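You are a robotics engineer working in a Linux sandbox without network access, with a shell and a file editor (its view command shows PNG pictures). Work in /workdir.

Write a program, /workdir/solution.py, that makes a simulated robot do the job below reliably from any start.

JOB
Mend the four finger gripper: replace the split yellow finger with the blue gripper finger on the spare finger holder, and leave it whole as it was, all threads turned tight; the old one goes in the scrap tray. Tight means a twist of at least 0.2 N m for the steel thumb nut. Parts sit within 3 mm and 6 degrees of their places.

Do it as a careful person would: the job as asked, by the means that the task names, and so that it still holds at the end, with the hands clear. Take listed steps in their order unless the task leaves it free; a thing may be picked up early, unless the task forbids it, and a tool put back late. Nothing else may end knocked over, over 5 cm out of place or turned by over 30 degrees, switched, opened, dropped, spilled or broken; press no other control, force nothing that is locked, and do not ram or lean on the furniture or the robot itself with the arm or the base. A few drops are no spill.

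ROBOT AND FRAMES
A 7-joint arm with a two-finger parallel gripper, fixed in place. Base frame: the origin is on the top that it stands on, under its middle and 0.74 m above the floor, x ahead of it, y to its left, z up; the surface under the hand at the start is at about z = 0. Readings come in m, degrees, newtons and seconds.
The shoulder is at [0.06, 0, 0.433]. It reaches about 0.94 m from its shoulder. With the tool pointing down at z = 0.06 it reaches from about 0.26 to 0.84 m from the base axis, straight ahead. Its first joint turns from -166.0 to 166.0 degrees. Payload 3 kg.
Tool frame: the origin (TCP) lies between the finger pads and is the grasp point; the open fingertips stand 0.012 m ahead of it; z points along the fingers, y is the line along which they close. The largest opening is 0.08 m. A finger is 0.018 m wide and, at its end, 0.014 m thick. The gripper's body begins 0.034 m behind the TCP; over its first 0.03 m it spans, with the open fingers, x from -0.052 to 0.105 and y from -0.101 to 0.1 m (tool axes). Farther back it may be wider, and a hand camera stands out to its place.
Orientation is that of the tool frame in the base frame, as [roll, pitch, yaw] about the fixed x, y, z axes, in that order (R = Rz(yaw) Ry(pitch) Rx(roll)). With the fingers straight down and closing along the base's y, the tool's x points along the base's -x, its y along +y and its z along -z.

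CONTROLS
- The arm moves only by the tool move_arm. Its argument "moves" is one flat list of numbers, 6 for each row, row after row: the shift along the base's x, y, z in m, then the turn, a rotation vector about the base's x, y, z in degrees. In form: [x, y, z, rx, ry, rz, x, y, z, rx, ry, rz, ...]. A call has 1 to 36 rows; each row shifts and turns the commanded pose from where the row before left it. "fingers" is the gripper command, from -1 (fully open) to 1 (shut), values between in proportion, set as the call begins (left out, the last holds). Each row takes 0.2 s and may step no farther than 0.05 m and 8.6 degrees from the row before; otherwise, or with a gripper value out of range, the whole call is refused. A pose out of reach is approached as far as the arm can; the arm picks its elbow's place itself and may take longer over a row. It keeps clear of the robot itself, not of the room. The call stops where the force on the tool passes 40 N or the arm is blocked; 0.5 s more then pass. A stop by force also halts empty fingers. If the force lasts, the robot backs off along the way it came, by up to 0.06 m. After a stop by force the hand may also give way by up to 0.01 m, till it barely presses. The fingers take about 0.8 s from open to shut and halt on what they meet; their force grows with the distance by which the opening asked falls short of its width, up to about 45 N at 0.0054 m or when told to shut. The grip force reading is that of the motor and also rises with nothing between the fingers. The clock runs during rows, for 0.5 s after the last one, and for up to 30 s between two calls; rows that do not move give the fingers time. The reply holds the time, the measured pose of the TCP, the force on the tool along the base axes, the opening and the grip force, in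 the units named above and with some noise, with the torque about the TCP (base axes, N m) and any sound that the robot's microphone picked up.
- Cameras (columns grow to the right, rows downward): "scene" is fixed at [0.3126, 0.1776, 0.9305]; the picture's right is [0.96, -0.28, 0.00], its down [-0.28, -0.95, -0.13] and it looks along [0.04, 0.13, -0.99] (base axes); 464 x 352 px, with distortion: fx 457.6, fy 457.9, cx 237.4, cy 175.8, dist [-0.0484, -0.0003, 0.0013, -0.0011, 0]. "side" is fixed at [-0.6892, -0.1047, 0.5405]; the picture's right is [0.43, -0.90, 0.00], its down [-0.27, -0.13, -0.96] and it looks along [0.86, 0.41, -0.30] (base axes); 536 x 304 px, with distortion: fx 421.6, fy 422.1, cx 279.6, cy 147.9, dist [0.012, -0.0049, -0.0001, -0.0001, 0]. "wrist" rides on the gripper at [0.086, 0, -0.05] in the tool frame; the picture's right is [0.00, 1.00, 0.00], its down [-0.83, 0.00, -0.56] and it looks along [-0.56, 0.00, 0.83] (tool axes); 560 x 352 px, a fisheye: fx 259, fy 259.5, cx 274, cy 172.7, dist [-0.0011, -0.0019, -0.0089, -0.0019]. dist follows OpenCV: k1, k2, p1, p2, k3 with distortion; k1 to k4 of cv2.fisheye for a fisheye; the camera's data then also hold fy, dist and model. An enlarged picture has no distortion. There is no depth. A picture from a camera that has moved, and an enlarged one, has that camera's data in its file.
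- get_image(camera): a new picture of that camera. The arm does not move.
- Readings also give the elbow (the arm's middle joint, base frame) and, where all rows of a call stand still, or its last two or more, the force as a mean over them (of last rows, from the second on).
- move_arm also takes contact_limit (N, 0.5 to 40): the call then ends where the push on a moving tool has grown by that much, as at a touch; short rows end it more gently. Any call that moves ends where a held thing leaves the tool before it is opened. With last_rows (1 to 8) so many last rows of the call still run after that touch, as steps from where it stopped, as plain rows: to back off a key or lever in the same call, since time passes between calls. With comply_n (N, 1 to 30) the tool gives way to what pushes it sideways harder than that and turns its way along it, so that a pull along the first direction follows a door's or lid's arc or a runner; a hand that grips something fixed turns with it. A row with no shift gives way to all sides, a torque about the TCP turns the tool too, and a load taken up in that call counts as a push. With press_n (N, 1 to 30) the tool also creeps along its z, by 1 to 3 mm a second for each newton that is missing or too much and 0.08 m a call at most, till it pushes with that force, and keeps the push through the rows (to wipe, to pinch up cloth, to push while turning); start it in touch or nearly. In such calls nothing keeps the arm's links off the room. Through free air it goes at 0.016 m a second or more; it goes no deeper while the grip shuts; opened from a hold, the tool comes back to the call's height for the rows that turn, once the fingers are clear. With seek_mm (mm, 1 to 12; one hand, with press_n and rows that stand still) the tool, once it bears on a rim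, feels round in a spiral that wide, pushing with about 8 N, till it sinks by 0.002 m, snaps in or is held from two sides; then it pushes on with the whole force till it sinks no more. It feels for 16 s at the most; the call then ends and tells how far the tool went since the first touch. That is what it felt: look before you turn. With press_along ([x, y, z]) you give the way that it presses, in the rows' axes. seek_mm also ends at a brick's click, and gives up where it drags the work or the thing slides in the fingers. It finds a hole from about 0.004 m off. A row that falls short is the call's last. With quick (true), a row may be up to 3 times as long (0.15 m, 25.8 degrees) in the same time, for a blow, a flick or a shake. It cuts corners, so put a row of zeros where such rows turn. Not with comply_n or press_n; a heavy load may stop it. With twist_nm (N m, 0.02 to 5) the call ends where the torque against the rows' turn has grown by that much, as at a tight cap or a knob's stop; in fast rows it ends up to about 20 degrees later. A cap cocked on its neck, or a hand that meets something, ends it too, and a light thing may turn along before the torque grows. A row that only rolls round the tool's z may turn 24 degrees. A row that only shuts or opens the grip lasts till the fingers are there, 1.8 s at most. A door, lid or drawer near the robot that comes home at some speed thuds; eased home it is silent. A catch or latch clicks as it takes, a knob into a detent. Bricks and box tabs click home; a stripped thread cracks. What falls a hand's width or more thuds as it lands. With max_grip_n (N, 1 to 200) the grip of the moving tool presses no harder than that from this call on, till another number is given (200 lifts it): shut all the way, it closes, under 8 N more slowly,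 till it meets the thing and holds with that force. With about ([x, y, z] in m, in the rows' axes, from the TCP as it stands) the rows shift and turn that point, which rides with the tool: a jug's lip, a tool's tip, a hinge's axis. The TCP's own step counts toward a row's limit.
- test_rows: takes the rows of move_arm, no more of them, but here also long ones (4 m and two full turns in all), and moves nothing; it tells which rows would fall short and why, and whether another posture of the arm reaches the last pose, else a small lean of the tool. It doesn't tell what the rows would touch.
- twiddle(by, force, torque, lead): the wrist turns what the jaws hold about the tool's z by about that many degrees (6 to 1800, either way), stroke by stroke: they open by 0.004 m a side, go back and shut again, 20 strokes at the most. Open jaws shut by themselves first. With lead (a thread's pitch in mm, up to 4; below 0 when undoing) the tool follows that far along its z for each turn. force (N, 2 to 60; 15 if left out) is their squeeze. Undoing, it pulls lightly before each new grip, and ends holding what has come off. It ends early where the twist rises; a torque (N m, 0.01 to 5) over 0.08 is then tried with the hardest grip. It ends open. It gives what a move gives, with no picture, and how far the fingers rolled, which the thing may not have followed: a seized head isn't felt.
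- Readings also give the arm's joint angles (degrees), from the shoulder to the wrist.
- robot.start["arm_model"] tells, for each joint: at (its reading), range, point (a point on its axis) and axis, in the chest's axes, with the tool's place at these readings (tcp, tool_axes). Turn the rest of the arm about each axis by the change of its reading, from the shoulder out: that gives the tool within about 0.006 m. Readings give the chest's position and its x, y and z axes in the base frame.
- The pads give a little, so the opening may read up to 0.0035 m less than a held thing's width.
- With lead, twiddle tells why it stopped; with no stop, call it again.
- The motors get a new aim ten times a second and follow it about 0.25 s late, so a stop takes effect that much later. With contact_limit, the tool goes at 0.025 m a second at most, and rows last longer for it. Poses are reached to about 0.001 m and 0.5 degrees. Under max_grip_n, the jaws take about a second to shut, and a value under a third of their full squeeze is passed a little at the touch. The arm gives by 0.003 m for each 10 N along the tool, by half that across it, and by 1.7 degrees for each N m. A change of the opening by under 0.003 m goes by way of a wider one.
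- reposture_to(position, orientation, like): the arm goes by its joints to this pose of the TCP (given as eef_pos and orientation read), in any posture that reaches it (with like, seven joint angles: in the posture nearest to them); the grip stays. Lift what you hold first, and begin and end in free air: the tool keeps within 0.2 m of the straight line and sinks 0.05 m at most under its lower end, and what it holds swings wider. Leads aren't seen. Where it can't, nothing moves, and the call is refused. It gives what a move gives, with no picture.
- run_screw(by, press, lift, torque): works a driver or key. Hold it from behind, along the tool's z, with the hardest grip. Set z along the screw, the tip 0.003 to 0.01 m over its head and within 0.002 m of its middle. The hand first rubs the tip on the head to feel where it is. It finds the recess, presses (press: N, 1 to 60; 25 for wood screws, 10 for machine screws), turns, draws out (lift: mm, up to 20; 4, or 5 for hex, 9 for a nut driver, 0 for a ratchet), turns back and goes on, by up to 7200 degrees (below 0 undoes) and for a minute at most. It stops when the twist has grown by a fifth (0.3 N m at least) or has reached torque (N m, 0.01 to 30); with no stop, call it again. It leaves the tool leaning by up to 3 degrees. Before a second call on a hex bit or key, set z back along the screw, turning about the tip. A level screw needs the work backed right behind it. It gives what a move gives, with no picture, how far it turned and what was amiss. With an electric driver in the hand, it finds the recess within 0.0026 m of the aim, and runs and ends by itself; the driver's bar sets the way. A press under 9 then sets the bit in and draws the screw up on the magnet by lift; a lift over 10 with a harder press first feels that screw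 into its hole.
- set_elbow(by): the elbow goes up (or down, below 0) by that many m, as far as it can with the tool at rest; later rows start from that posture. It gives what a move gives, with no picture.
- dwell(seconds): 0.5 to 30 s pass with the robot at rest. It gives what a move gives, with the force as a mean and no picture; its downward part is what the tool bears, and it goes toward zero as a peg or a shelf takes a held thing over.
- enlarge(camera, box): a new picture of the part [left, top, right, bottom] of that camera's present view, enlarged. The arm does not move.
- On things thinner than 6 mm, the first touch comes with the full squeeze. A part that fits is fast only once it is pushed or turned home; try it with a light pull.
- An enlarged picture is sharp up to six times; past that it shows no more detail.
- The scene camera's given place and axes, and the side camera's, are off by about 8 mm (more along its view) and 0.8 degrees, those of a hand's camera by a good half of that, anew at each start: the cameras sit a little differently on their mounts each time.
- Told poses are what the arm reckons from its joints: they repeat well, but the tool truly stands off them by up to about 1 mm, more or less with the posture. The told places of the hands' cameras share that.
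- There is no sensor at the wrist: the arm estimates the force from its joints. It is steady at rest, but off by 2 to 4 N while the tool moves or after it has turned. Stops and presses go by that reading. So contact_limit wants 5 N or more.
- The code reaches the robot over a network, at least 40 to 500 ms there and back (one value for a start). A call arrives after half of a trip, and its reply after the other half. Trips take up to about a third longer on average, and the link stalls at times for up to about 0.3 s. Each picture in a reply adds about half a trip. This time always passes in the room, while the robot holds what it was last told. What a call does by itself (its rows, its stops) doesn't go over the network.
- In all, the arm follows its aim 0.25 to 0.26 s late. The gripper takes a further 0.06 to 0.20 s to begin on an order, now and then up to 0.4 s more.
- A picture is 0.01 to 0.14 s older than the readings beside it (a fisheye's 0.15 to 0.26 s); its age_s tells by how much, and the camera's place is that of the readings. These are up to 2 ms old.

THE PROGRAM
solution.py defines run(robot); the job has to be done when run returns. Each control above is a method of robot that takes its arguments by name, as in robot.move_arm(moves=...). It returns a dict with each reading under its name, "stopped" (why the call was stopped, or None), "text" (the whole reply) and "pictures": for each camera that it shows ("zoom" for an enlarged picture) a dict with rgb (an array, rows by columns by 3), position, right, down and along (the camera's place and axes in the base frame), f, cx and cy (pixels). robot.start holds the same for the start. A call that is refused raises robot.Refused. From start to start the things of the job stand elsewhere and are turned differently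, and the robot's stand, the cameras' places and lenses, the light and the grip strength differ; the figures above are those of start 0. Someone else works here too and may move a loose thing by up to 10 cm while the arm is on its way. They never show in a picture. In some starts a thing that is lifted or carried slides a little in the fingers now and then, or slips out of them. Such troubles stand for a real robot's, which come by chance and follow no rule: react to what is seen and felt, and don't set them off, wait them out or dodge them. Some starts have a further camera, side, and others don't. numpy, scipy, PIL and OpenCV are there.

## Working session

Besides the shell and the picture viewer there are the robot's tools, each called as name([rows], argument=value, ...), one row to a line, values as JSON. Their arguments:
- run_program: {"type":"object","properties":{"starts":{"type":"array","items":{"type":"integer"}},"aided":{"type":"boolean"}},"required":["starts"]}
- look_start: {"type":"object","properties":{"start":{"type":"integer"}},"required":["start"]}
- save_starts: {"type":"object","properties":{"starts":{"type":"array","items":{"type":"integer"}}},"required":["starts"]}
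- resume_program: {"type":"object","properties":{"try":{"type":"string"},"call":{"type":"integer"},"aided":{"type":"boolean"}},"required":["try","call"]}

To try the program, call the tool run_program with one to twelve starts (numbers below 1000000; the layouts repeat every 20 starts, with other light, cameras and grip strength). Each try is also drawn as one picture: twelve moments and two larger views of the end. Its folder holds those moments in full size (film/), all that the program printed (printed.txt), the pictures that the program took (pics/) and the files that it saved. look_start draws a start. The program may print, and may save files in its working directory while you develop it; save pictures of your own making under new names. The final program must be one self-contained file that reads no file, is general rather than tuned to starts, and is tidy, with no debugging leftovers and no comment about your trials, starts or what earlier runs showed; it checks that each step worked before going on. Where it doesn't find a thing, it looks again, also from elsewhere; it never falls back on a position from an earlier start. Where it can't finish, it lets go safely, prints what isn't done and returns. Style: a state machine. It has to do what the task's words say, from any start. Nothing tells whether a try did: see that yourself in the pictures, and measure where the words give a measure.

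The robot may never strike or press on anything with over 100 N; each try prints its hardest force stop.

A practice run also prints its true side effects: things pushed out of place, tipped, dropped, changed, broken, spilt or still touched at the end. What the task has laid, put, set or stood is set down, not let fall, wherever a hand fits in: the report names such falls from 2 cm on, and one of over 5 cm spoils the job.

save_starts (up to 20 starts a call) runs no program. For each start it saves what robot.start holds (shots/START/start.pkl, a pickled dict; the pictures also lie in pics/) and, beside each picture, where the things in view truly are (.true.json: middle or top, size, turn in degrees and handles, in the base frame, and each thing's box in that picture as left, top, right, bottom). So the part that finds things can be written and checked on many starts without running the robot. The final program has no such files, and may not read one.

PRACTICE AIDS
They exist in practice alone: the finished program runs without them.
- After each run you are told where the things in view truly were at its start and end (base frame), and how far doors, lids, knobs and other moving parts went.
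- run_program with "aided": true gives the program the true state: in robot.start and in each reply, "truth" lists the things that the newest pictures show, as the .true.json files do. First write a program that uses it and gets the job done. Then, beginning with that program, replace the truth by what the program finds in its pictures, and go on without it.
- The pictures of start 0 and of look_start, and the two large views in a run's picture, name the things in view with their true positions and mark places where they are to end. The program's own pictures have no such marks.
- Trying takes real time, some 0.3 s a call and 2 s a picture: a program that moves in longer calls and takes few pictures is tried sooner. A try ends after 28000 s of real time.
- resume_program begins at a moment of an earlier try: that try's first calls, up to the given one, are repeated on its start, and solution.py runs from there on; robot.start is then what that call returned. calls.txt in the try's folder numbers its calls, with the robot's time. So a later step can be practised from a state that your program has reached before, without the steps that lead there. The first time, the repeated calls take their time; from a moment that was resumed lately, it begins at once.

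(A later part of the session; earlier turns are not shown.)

```bash
cd /workdir; grep -n 'force on the tool passed' -B3 runs/049_start409/moves.txt | cut -c1-260 | sed 's/{.position.*}//' | head -30; grep -v '^   fit' runs/049_start409/log.txt | sed -n '/DROP near thumb/,/DROP near spacer/p' | cut -c1-170; grep -v '^   fit' runs/049_start409/log.txt | tail -32 | cut -c1-170
```

```text
515-591 1215.6 move_arm 35 {} [0.3967, 0.018, 0.3547] [-179.7, -25.0, -54.6] F [0.8, 1.9, 3.0] T [-0.04, 0.31, -0.22] op 0.0284 0.1 j [65.5, -58.2, -51.9, 164.0, -70.4, 77.3, -66.1]  
516-592 1216.7 dwell 0 {'seconds': 0.5} [0.3967, 0.018, 0.3547] [-179.7, -25.0, -54.6] F [0.8, 1.9, 3.0] T [-0.07, 0.3, -0.22] op 0.0284 0.0 j [65.5, -58.2, -51.9, 164.0, -70.4, 77.3, -66.1]  
517-594 1220.8 move_arm 2 {} [0.3967, 0.018, 0.3547] [-179.7, -25.0, -54.6] F [0.8, 1.6, 3.2] T [0.0, 0.24, -0.22] op 0.0284 0.1 j [65.5, -58.2, -51.9, 164.0, -70.4, 77.3, -66.1]  
518:595 1222.0 reposture_to 0  [0.4181, 0.0116, 0.3829] [-178.8, -29.2, -57.0] F [-0.4, 3.0, 2.8] T [-0.2
--
587-688 1453.0 dwell 0 {'seconds': 0.5} [0.1508, 0.3107, 0.354] [179.5, -25.2, -168.3] F [-0.8, -3.2, -2.2] T [0.01, -0.09, -0.16] op 0.0284 0.0 j [56.8, -24.8, 6.6, 154.8, 24.1, 68.1, 38.1]  
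588-690 1463.5 move_arm 35 {} [0.3967, 0.0187, 0.3542] [-179.8, -25.0, -54.9] F [-0.2, -0.5, 0.0] T [0.09, -0.08, 0.15] op 0.0284 0.0 j [37.2, -40.4, -27.4, 166.4, -53.1, 54.3, -77.0]  
589-691 1464.6 dwell 0 {'seconds': 0.5} [0.3967, 0.0187, 0.3542] [-179.8, -25.0, -54.9] F [-0.2, -0.6, 0.0] T [0.08, -0.09, 0.14] op 0.0284 0.1 j [37.2, -40.4, -27.4, 166.4, -53.1, 54.3, -77.0]  
590:693 1469.8 move_arm 21 {} [0.4464, 0.0435, 0.3563] [-177.6, -28.1, -53.6] F [-0.3, -1.7, -2.2] T [-0.02, -0.11, -0.21] op 0.0284 0.0 j [39.7, -29.0, -27.2, 159.5, -55.7, 47.5, -73.4] stopped in row 10: the force on the tool passed its limit at 40 N (the 
--
650-777 1687.4 dwell 0 {'seconds': 0.5} [0.1502, 0.3097, 0.3545] [-179.8, -24.8, -169.1] F [-1.4, -0.4, 0.5] T [0.1, -0.28, 0.13] op 0.0284 0.2 j [81.8, -26.4, -18.1, 155.6, 13.5, 64.8, 48.1]  
651-779 1697.8 move_arm 35 {} [0.3972, 0.0189, 0.3541] [179.9, -25.2, -54.2] F [-0.1, -0.1, 1.4] T [0.21, 0.14, -0.01] op 0.0284 0.1 j [58.4, -50.9, -46.2, 164.5, -65.8, 69.4, -68.9]  
652-780 1698.9 dwell 0 {'seconds': 0.5} [0.3972, 0.0189, 0.3541] [179.9, -25.2, -54.2] F [-0.1, -0.1, 1.5] T [0.22, 0.12, 0.0] op 0.0284 0.1 j [58.4, -50.9, -46.2, 164.5, -65.8, 69.4, -68.9]  
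653:782 1706.8 move_arm 27 {} [0.5504, 0.1466, 0.3505] [-177.0, -30.6, -49.6] F [-1.0, 2.0, 0.1] T [-0.07, -0.06, 0.12] op 0.0284 0.0 j [83.3, -6.0, -60.5, 138.0, -51.7, 44.0, -70.8] stopped in row 23: the force on the tool passed its limit at 55 N (the 
--
717-870 1923.4 dwell 0 {'seconds': 0.5} [0.1514, 0.3103, 0.3545] [179.8, -25.3, -168.4] F [-3.1, -1.1, -1.4] T [-0.14, -0.46, -0.11] op 0.0284 0.0 j [64.2, -24.6, -0.8, 154.8, 21.1, 67.3, 40.7]  
718-872 1933.8 move_arm 35 {} [0.3963, 0.0186, 0.354] [-179.6, -25.0, -54.8] F [-1.0, 0.4, 0.5] T [-0.1, -0.09, 0.09] op 0.0284 0.0 j [42.8, -42.6, -32.8, 166.1, -56.7, 57.4, -74.6]  
719-873 1934.9 dwell 0 {'seconds': 0.5} [0.3963, 0.0185, 0.354] [-179.6, -25.0, -54.8] F [-1.2, 0.5, 0.5] T [-0.11, -0.13, 0.08] op 0.0284 0.1 j [42.8, -42.6, -32.8, 166.1, -56.7, 57.4, -74.6]  
720:875 1940.2 move_arm 21 {} [0.4445, 0.0426, 0.3553] [-178.1, -27.2, -53.3] F [-2.7, 0.2, 2.4] T [0.08, -0.15, -0.03] op 0.0284 0.1 j [47.7, -31.4, -35.0, 159.0, -58.5, 51.3, -72.1] stopped in row 10: the force on the tool passed its limit at 40 N (the 
DROP near thumb nut at [-70.5  -2.6 170.6] call 296
   sound 297 ['heard: thud']
carry: let go by the fixture
[297 t638 cpu38] recover near thumb nut 
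[299 t641 cpu38] search  
   swing [ 75. -26. -44. 151. -18.  79.   0.] True
   swing [ 11. -28.  50. 163. 142. -23. -57.] True
   swing [ -6.  15.  45. 151. 149. -21. -56.] True
   recognise near thumb nut [305, 326] [303.3 107.1  13. ] 1.04 [305.7 103.1  13.1] yaw -141.7 tilt 85.9
[326 t679 cpu44] inspect  
   swing [  3. -26.  59. 163. 136. -24. -50.] True
   swing [ 56. -19.  -1. 159.  27.  22.  90.] True
   swing [ 51.   5.   2. 147.  21.  26.  91.] True
[348 t717 cpu52] reach near spacer 
   swing [ 53.  -5.   3. 138.  -2.  61.   4.] True
   swing [123.  -5. -51. 146. 112. -25. 110.] True
   swing [121.  18. -49. 154. 100.   5. 111.] True
[368 t748 cpu61] lift near spacer 
[371 t753 cpu61] carry near spacer 
DROP near spacer at [-69.  -1. 132.] call 372
search: stopped in row 10: the force on the tool passed its limit at 40 N (the readings are from after the stop); the commanded pose is now the measured one
[693 t1470 cpu174] recover split yellow finger 
[695 t1472 cpu174] search  
   recognise split yellow finger [702, 706] [377.2 466.3  10. ] 0.72 [352.9 499.3  14. ] yaw -137.6 tilt 93.9
   TRUE split yellow finger [0.375, 0.465, 0.037] uv [104.2  48.7  37.3] yaw 173.0 tilt 64 [-0.001, 0.074] MISSED
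   recognise split yellow finger [713, 716] [373.3 467.3  11.4] 0.68 [351.7 503.3  14.1] yaw 23.8 tilt 93.9
   TRUE split yellow finger [0.375, 0.465, 0.037] uv [104.2  48.7  37.3] yaw 173.0 tilt 64 [-0.001, 0.074] MISSED
   recognise split yellow finger [723, 726] [374.5 468.1  10. ] 0.80 [345.6 505.5  13.1] yaw 134.6 tilt 93.6
   TRUE split yellow finger [0.375, 0.465, 0.037] uv [104.2  48.7  37.3] yaw 173.0 tilt 64 [-0.001, 0.074] MISSED
   recognise split yellow finger [740, 743] [354.  503.4  10.6] 0.80 [341.  502.7  17.5] yaw 138.1 tilt 94.1
   TRUE split yellow finger [0.375, 0.465, 0.037] uv [104.2  48.7  37.3] yaw 173.0 tilt 64 [-0.001, 0.074] MISSED
   recognise split yellow finger [751, 754] [369.3 491.1  11.4] 0.84 [345.4 501.9  17.4] yaw 139.6 tilt 93.1
   TRUE split yellow finger [0.375, 0.465, 0.037] uv [104.2  48.7  37.3] yaw 173.0 tilt 64 [-0.001, 0.074] MISSED
search: stopped in row 23: the force on the tool passed its limit at 55 N (the readings are from after the stop); the commanded pose is now the measured one
[782 t1707 cpu205] recover split yellow finger 
[784 t1709 cpu205] search  
   recognise split yellow finger [790, 793] [376.9 467.   10. ] 0.73 [345.6 505.7  13.4] yaw 133.4 tilt 93.9
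   TRUE split yellow finger [0.375, 0.465, 0.037] uv [104.2  48.7  37.3] yaw 173.0 tilt 64 [-0.001, 0.074] MISSED
   recognise split yellow finger [800, 803] [373.  467.6  11.4] 0.73 [342.9 503.5  13.5] yaw 132.8 tilt 93.7
   TRUE split yellow finger [0.375, 0.465, 0.037] uv [104.2  48.7  37.3] yaw 173.0 tilt 64 [-0.001, 0.074] MISSED
   recognise split yellow finger [810, 813] [374.3 468.6  10. ] 0.76 [346.1 509.3  13.3] yaw 121.3 tilt 94.1
   TRUE split yellow finger [0.375, 0.465, 0.037] uv [104.2  48.7  37.3] yaw 173.0 tilt 64 [-0.001, 0.074] MISSED
   swing [117.  43. -64.  92.  31.  95. -22.] True
   swing [ 81.  -5.  -2. 133.  -0.  76.   0.] True
   swing [ 81.  -5.  -2. 133.  -0.  76.   0.] True
   recognise split yellow finger [833, 836] [354.3 502.9  10. ] 0.78 [341.1 503.1  17.7] yaw 134.0 tilt 93.5
   TRUE split yellow finger [0.375, 0.465, 0.037] uv [104.2  48.7  37.3] yaw 173.0 tilt 64 [-0.001, 0.074] MISSED
   recognise split yellow finger [844, 847] [368.8 490.4  11.4] 0.80 [345.2 501.4  17.6] yaw -126.5 tilt 93.6
   TRUE split yellow finger [0.375, 0.465, 0.037] uv [104.2  48.7  37.3] yaw 173.0 tilt 64 [-0.001, 0.074] MISSED
search: stopped in row 10: the force on the tool passed its limit at 40 N (the readings are from after the stop); the commanded pose is now the measured one
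[875 t1940 cpu239] recover split yellow finger 
halted
```

View /workdir/runs/049_start409/film.png

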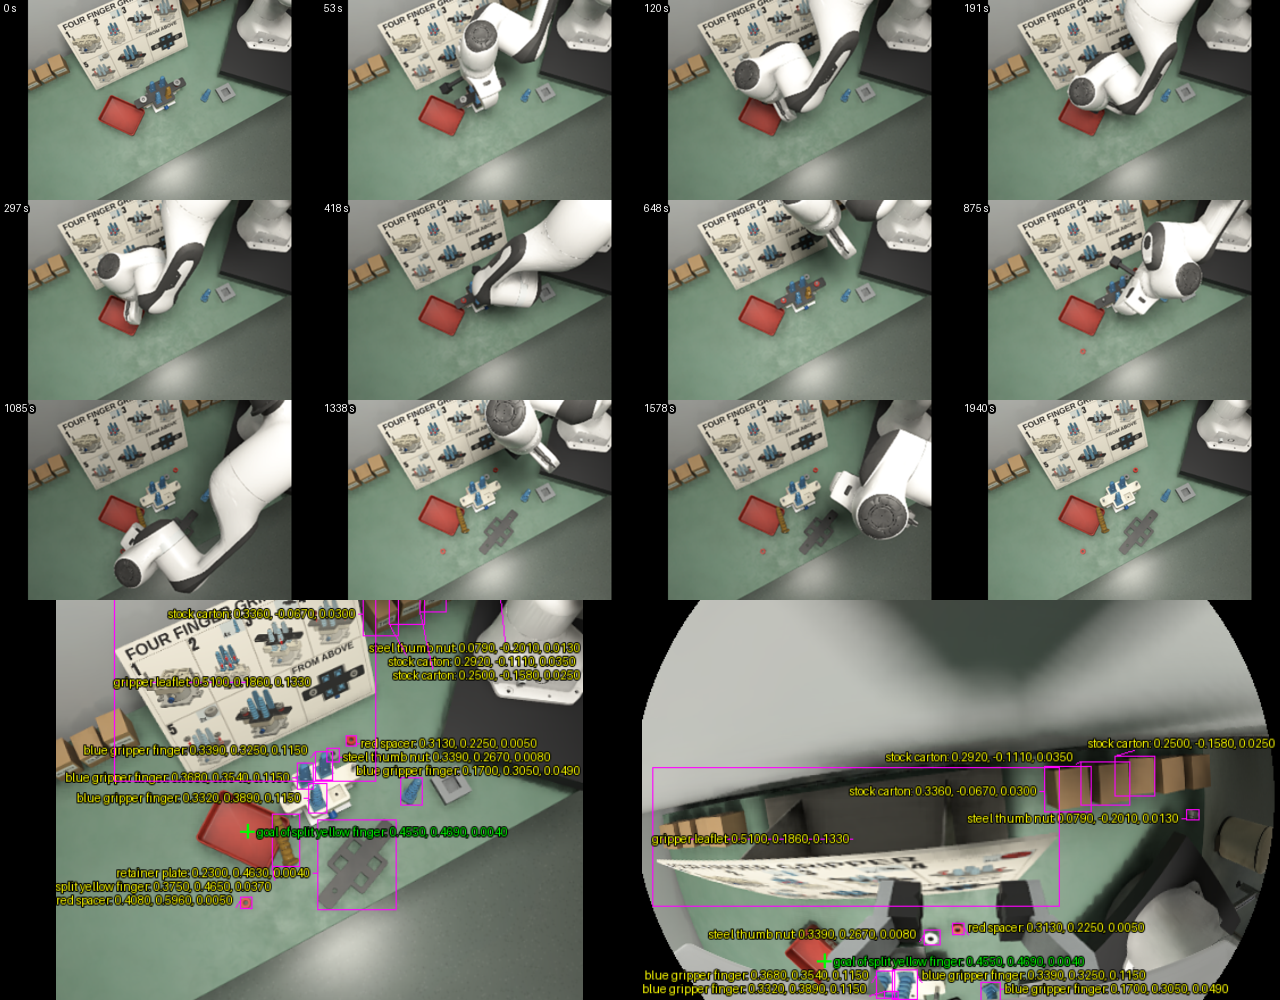

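```bash
cd /workdir; grep -v '^   fit best' runs/049_start412/log.txt | sed -n '15,75p' | cut -c1-150; grep -v '^   fit best' runs/049_start417/log.txt | sed -n '17,48p' | cut -c1-150; grep -A8 '^14[4-9] ' runs/049_start417/moves.txt | head -14 | cut -c1-300
```

```text
   fit <genexpr> [24] q 0.89 [0.  0.1 0. ] [0. 0. 0.]
   fit <genexpr> [27] q 0.91 [-0. -0.  0.] [0. 0. 0.]
[27 t48 cpu6] search  
   recognise scrap tray [30, 33] [553.  403.5  15. ] 1.90 [555.3 407.2  -0. ] yaw 45.1 tilt 0.6
   TRUE scrap tray [0.555, 0.407, 0.015] uv [289.9 -19.7  15. ] yaw -135.0 tilt 0 [0.0, 0.03] found
[33 t64 cpu7] search  
   swing [ 17.  15.  21. 118. -20.  39. -60.] True
   swing [  52.  -39.  -59.  161. -158.  -21.   59.] True
   swing [  62.    9.  -61.  153. -159.  -24.   61.] True
   recognise spare blue finger [52, 55] [291.4  73.4  49. ] 1.87 [290.1  68.4   0.9] yaw -118.1 tilt 0.5
   TRUE blue gripper finger [0.29, 0.069, 0.049] uv [-136.5  -71.3   49. ] yaw -118.0 tilt 0 [0.0, 0.098] found
[55 t100 cpu18] reach far thumb nut 
reach: the arm has no way to get there
[55 t100 cpu228] recover far thumb nut 
[57 t133 cpu228] reach far thumb nut 
   swing [ 112.   81.  -97.  156. -143.  -25.  103.] True
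   swing [ 97.  -1. -64. 132.  15.  70. -19.] True
   swing [ 96.  16. -54. 143.  18.  43. -19.] True
   fit confirm [80] q 0.93 [-0.1  0.4  0.4] [-0. -0.  0.]
[82 t170 cpu237] loosen far thumb nut 
[183 t381 cpu238] lift far thumb nut 
[186 t384 cpu238] carry far thumb nut 
DROP far thumb nut at [ 67.8   0.  171.2] call 187
carry: let go by the fixture
[188 t388 cpu239] recover far thumb nut 
[190 t391 cpu239] search  
   recognise far thumb nut [196, 199] [386.8 265.5  87.5] 1.74 [383.9 264.4 105.5] yaw 45.8 tilt 1.7
   TRUE steel thumb nut [0.384, 0.264, 0.105] uv [ 67.9   0.1 105. ] yaw -115.0 tilt 0 [0.097, 0.112] found
[199 t407 cpu240] inspect  
   fit confirm [202, 205] q 0.84 [-0.  -0.2 -0. ] [ 0.3  0.  -0. ]
   fit confirm [202, 205] q 0.97 [-0.4  0.7 -0. ] [-0.1 -0.8  0.4]
   fit confirm [202, 205] q 0.96 [-0.3  0.3 -0.1] [-0.3 -0.1  0. ]
   fit confirm [202, 205] q 0.97 [-0.1  0.2  0. ] [-0.3 -0.2  0.1]
   fit confirm [202, 205] q 0.88 [-0.2  0.3 -0.2] [0.4 0.1 0.5]
[205 t416 cpu241] reach far thumb nut 
   swing [126. -27. -58. 147. -67.  93. -60.] True
   swing [ 47.  -8.  -8. 139.  -2.  64.  -5.] True
   swing [ 40.   8.  -0. 143.  -2.  43.  -4.] True
   fit confirm [222] q 0.94 [ 0.2  0.1 -0. ] [-0.1  0.1  0. ]
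[224 t446 cpu250] lift far thumb nut 
   touch 227 at [384.4 264.1 115.1] for 132.2 lift
lift: the far thumb nut does not come free
[228 t450 cpu250] recover far thumb nut 
[230 t457 cpu250] search  
   recognise far thumb nut [236, 239] [384.2 264.   97.5] 1.71 [383.9 264.2 105.7] yaw 47.1 tilt 1.8
   TRUE steel thumb nut [0.384, 0.264, 0.105] uv [ 67.9   0.1 105. ] yaw -116.0 tilt 0 [0.097, 0.112] found
[239 t471 cpu251] reach far thumb nut 
   fit confirm [244] q 0.98 [ 0.2  0.3 -0. ] [-0.1  0.  -0. ]
[246 t485 cpu254] loosen far thumb nut 
[250 t491 cpu254] lift far thumb nut 
[253 t495 cpu254] carry far thumb nut 
[256 t500 cpu255] set_down far thumb nut -> [463.4 314.9   7.5] yaw 47.1 tilt 0.0
   fit locate_in_hand [257] q 0.96 [ 0.3  0.4 -0.9] [-0.6  1.8 -0.3]
   touch 261 at [463.8 314.9  17.5] for 10.6 set_down
[261 t507 cpu255] release far thumb nut 
   fit confirm [266] q 0.75 [-0.  -0.2  0. ] [ 0.   0.  -0.6]
[266 t513 cpu255] reach near thumb nut 
   swing [ 51.  14.  -9. 113.  -4.  78. -30.] True
   swing [ 93. -45. -48. 166. 105. -21.  75.] True
   swing [ 95.  -3. -40. 166. 113.  -4.  76.] True
   fit confirm [286] q 0.96 [-0.  -0.8  0.7] [ 0. -0.  0.]
[27 t56 cpu6] search  
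   recognise scrap tray [30, 33] [585.6 508.4  15. ] 1.90 [590.1 512.6  -0. ] yaw 45.6 tilt 1.0
   TRUE scrap tray [0.59, 0.513, 0.015] uv [289.8 -20.8  15.3] yaw -135.0 tilt 0 [0.0, 0.03] found
[33 t77 cpu8] search  
   recognise spare blue finger [37, 40] [213.7 340.5  49. ] 1.81 [212.9 342.6   0. ] yaw -17.3 tilt 0.2
   TRUE blue gripper finger [0.213, 0.343, 0.049] uv [-96.4 127.2  49.3] yaw -17.0 tilt 0 [0.0, 0.098] found
[40 t97 cpu10] reach far thumb nut 
   fit confirm [45] q 0.94 [0.5 0.4 0.6] [-0.1  0.1  0. ]
[47 t118 cpu15] loosen far thumb nut 
[148 t359 cpu16] lift far thumb nut 
   touch 151 at [419.9 370.8 133.3] for 132.1 lift
lift: the far thumb nut does not come free
[152 t365 cpu16] recover far thumb nut 
[154 t372 cpu16] search  
   recognise far thumb nut [160, 163] [419.1 370.1  97.2] 1.78 [419.  369.8 106. ] yaw 44.9 tilt 0.4
   TRUE steel thumb nut [0.419, 0.37, 0.105] uv [ 67.9  -0.1 105.3] yaw -118.0 tilt 0 [0.097, 0.112] found
[163 t390 cpu17] reach far thumb nut 
   fit confirm [168] q 0.95 [ 0.4  0.6 -0.7] [-0.  0.  0.]
[170 t406 cpu20] loosen far thumb nut 
[174 t414 cpu20] lift far thumb nut 
[177 t418 cpu20] carry far thumb nut 
[180 t424 cpu21] set_down far thumb nut -> [498.  421.4   7.5] yaw 44.9 tilt 0.0
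   fit locate_in_hand [181] q 0.96 [-0.2  0.2 -0.3] [0.1 0.3 0.1]
   touch 185 at [498.8 421.7  17.2] for 11.0 set_down
[185 t434 cpu21] release far thumb nut 
   fit confirm [190] q 0.79 [0.4 0.2 0. ] [ 0.  -0.  -0.5]
[190 t441 cpu21] reach near thumb nut 
   fit confirm [196] q 0.97 [-0.3 -0.6  0.5] [ 0. -0.  0.]
[198 t462 cpu25] loosen near thumb nut 
[299 t703 cpu26] lift near thumb nut 
[302 t707 cpu26] carry near thumb nut 
[305 t714 cpu28] set_down near thumb nut -> [301.1 166.    7.5] yaw 15.2 tilt 0.0
144 350.2 move_arm 1 {} [0.4196, 0.3708, 0.1148] [180.0, -14.1, -100.9] F [-1.0, 1.2, -0.1] T [-0.09, 0.04, -0.09] op 0.0244 43.2 j [69.7, 35.6, -20.9, 122.7, 9.2, 36.5, -36.0]  
145 353.2 move_arm 9 {'fingers': 0.135} [0.4202, 0.3715, 0.1151] [-179.7, -14.1, -169.2] F [-0.7, -0.5, 0.2] T [-0.08, -0.17, -0.14] op 0.0343 0.2 j [70.5, 37.0, -24.9, 120.8, 35.4, 42.7, 7.8]  
146 354.7 move_arm 1 {'fingers': 1.0, 'max_grip_n': 20.0} [0.4206, 0.3701, 0.1148] [-179.9, -14.3, -169.0] F [-0.6, -3.3, 0.6] T [-0.05, -0.2, -0.18] op 0.0253 17.3 j [70.2, 36.9, -24.8, 120.8, 35.5, 42.7, 7.3]  
147 357.3 move_arm 9 {'max_grip_n': 200.0} [0.4198, 0.3714, 0.1149] [180.0, -14.4, -101.0] F [-0.9, 0.4, 1.4] T [0.05, -0.07, -0.02] op 0.0246 43.2 j [70.3, 35.9, -21.5, 122.4, 9.5, 37.0, -36.1]  
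148 358.6 move_arm 2 {} [0.4199, 0.3712, 0.1171] [180.0, -14.4, -101.1] F [-0.5, 1.3, 0.2] T [-0.03, 0.08, -0.12] op 0.0246 43.3 j [70.4, 35.5, -21.6, 122.5, 9.4, 37.2, -35.9]  
149 359.6 move_arm 1 {'fingers': 1.0, 'max_grip_n': 200.0} [0.4199, 0.3711, 0.117] [180.0, -14.4, -101.1] F [-0.4, 1.4, 0.0] T [-0.06, 0.08, -0.09] op 0.0246 43.1 j [70.4, 35.6, -21.6, 122.5, 9.4, 37.2, -35.9]  
150 361.1 move_arm 3 {} [0.4199, 0.3711, 0.117] [180.0, -14.4, -101.1] F [-0.6, 1.4, 0.2] T [-0.04, 0.06, -0.09] op 0.0246 42.6 j [70.4, 35.6, -21.6, 122.5, 9.4, 37.2, -35.9]  
151 362.7 move_arm 4 {'contact_limit': 10} [0.4199, 0.3708, 0.1333] [180.0, -14.4, -101.1] F [-0.6, -1.2, -0.6] T [0.04, -0.01, -0.02] op 0.0246 42.4 j [70.9, 33.3, -22.3, 123.2, 8.4, 38.7, -35.4]  
152 365.1 move_arm 8 {'contact_limit': 6.0} [0.42, 0.3712, 0.1169] [180.0, -14.4, -101.1] F [-0.2, 1.0, 0.1] T [-0.13, -0.1, 0.13] op 0.0246 43.2 j [70.0, 35.5, -21.3, 122.4, 9.1, 37.3, -35.7]  
153 366.4 move_arm 1 {'fingers': 0.009999999999999898} [0.4202, 0.3715, 0.1173] [-180.0, -14.4, -100.6] F [0.7, 1.1, 0.2] T [-0.1, -0.1, 0.08] op 0.0396 0.1 j [70.0, 35.5, -21.2, 122.5, 8.9, 37.1, -36.0]  
154 372.0 move_arm 24 {'contact_limit': 12} [0.4196, 0.3709, 0.21] [-180.0, -14.4, -100.6] F [0.7, -0.3, 0.3] T [0.1, 0.2, -0.1] op 0.0396 0.0 j [73.9, 23.0, -26.1, 124.8, 3.4, 46.9, -33.5]  
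155 376.3 move_arm 17 {} [0.4098, 0.3553, 0.3657] [-179.7, -24.6, -134.4] F [-0.5, -1.6, 0.1] T [0.16, -0.02, -0.24] op 0.0396 0.0 j [74.4, 11.8, -30.5, 112.5, 4.7, 82.0, -4.2]  
156 377.6 dwell 0 {'seconds': 0.5} [0.4099, 0.3553, 0.3655] [-179.7, -24.7, -134.4] F [-0.4, -1.3, 0.0] T [0.13, -0.01, -0.2] op 0.0396 0.0 j [74.4, 11.9, -30.5, 112.5, 4.7, 82.0, -4.2]  
158 382.3 move_arm 16 {} [0.4035, 0.3511, 0.2061] [-180.0, 0.1, -134.4] F [1.0, -0.3, -0.3] T [0.01, 0.14, -0.13] op 0.0396 0.0 j [76.9, 16.4, -29.2, 138.8, 17.3, 27.8, -12.4]  
```

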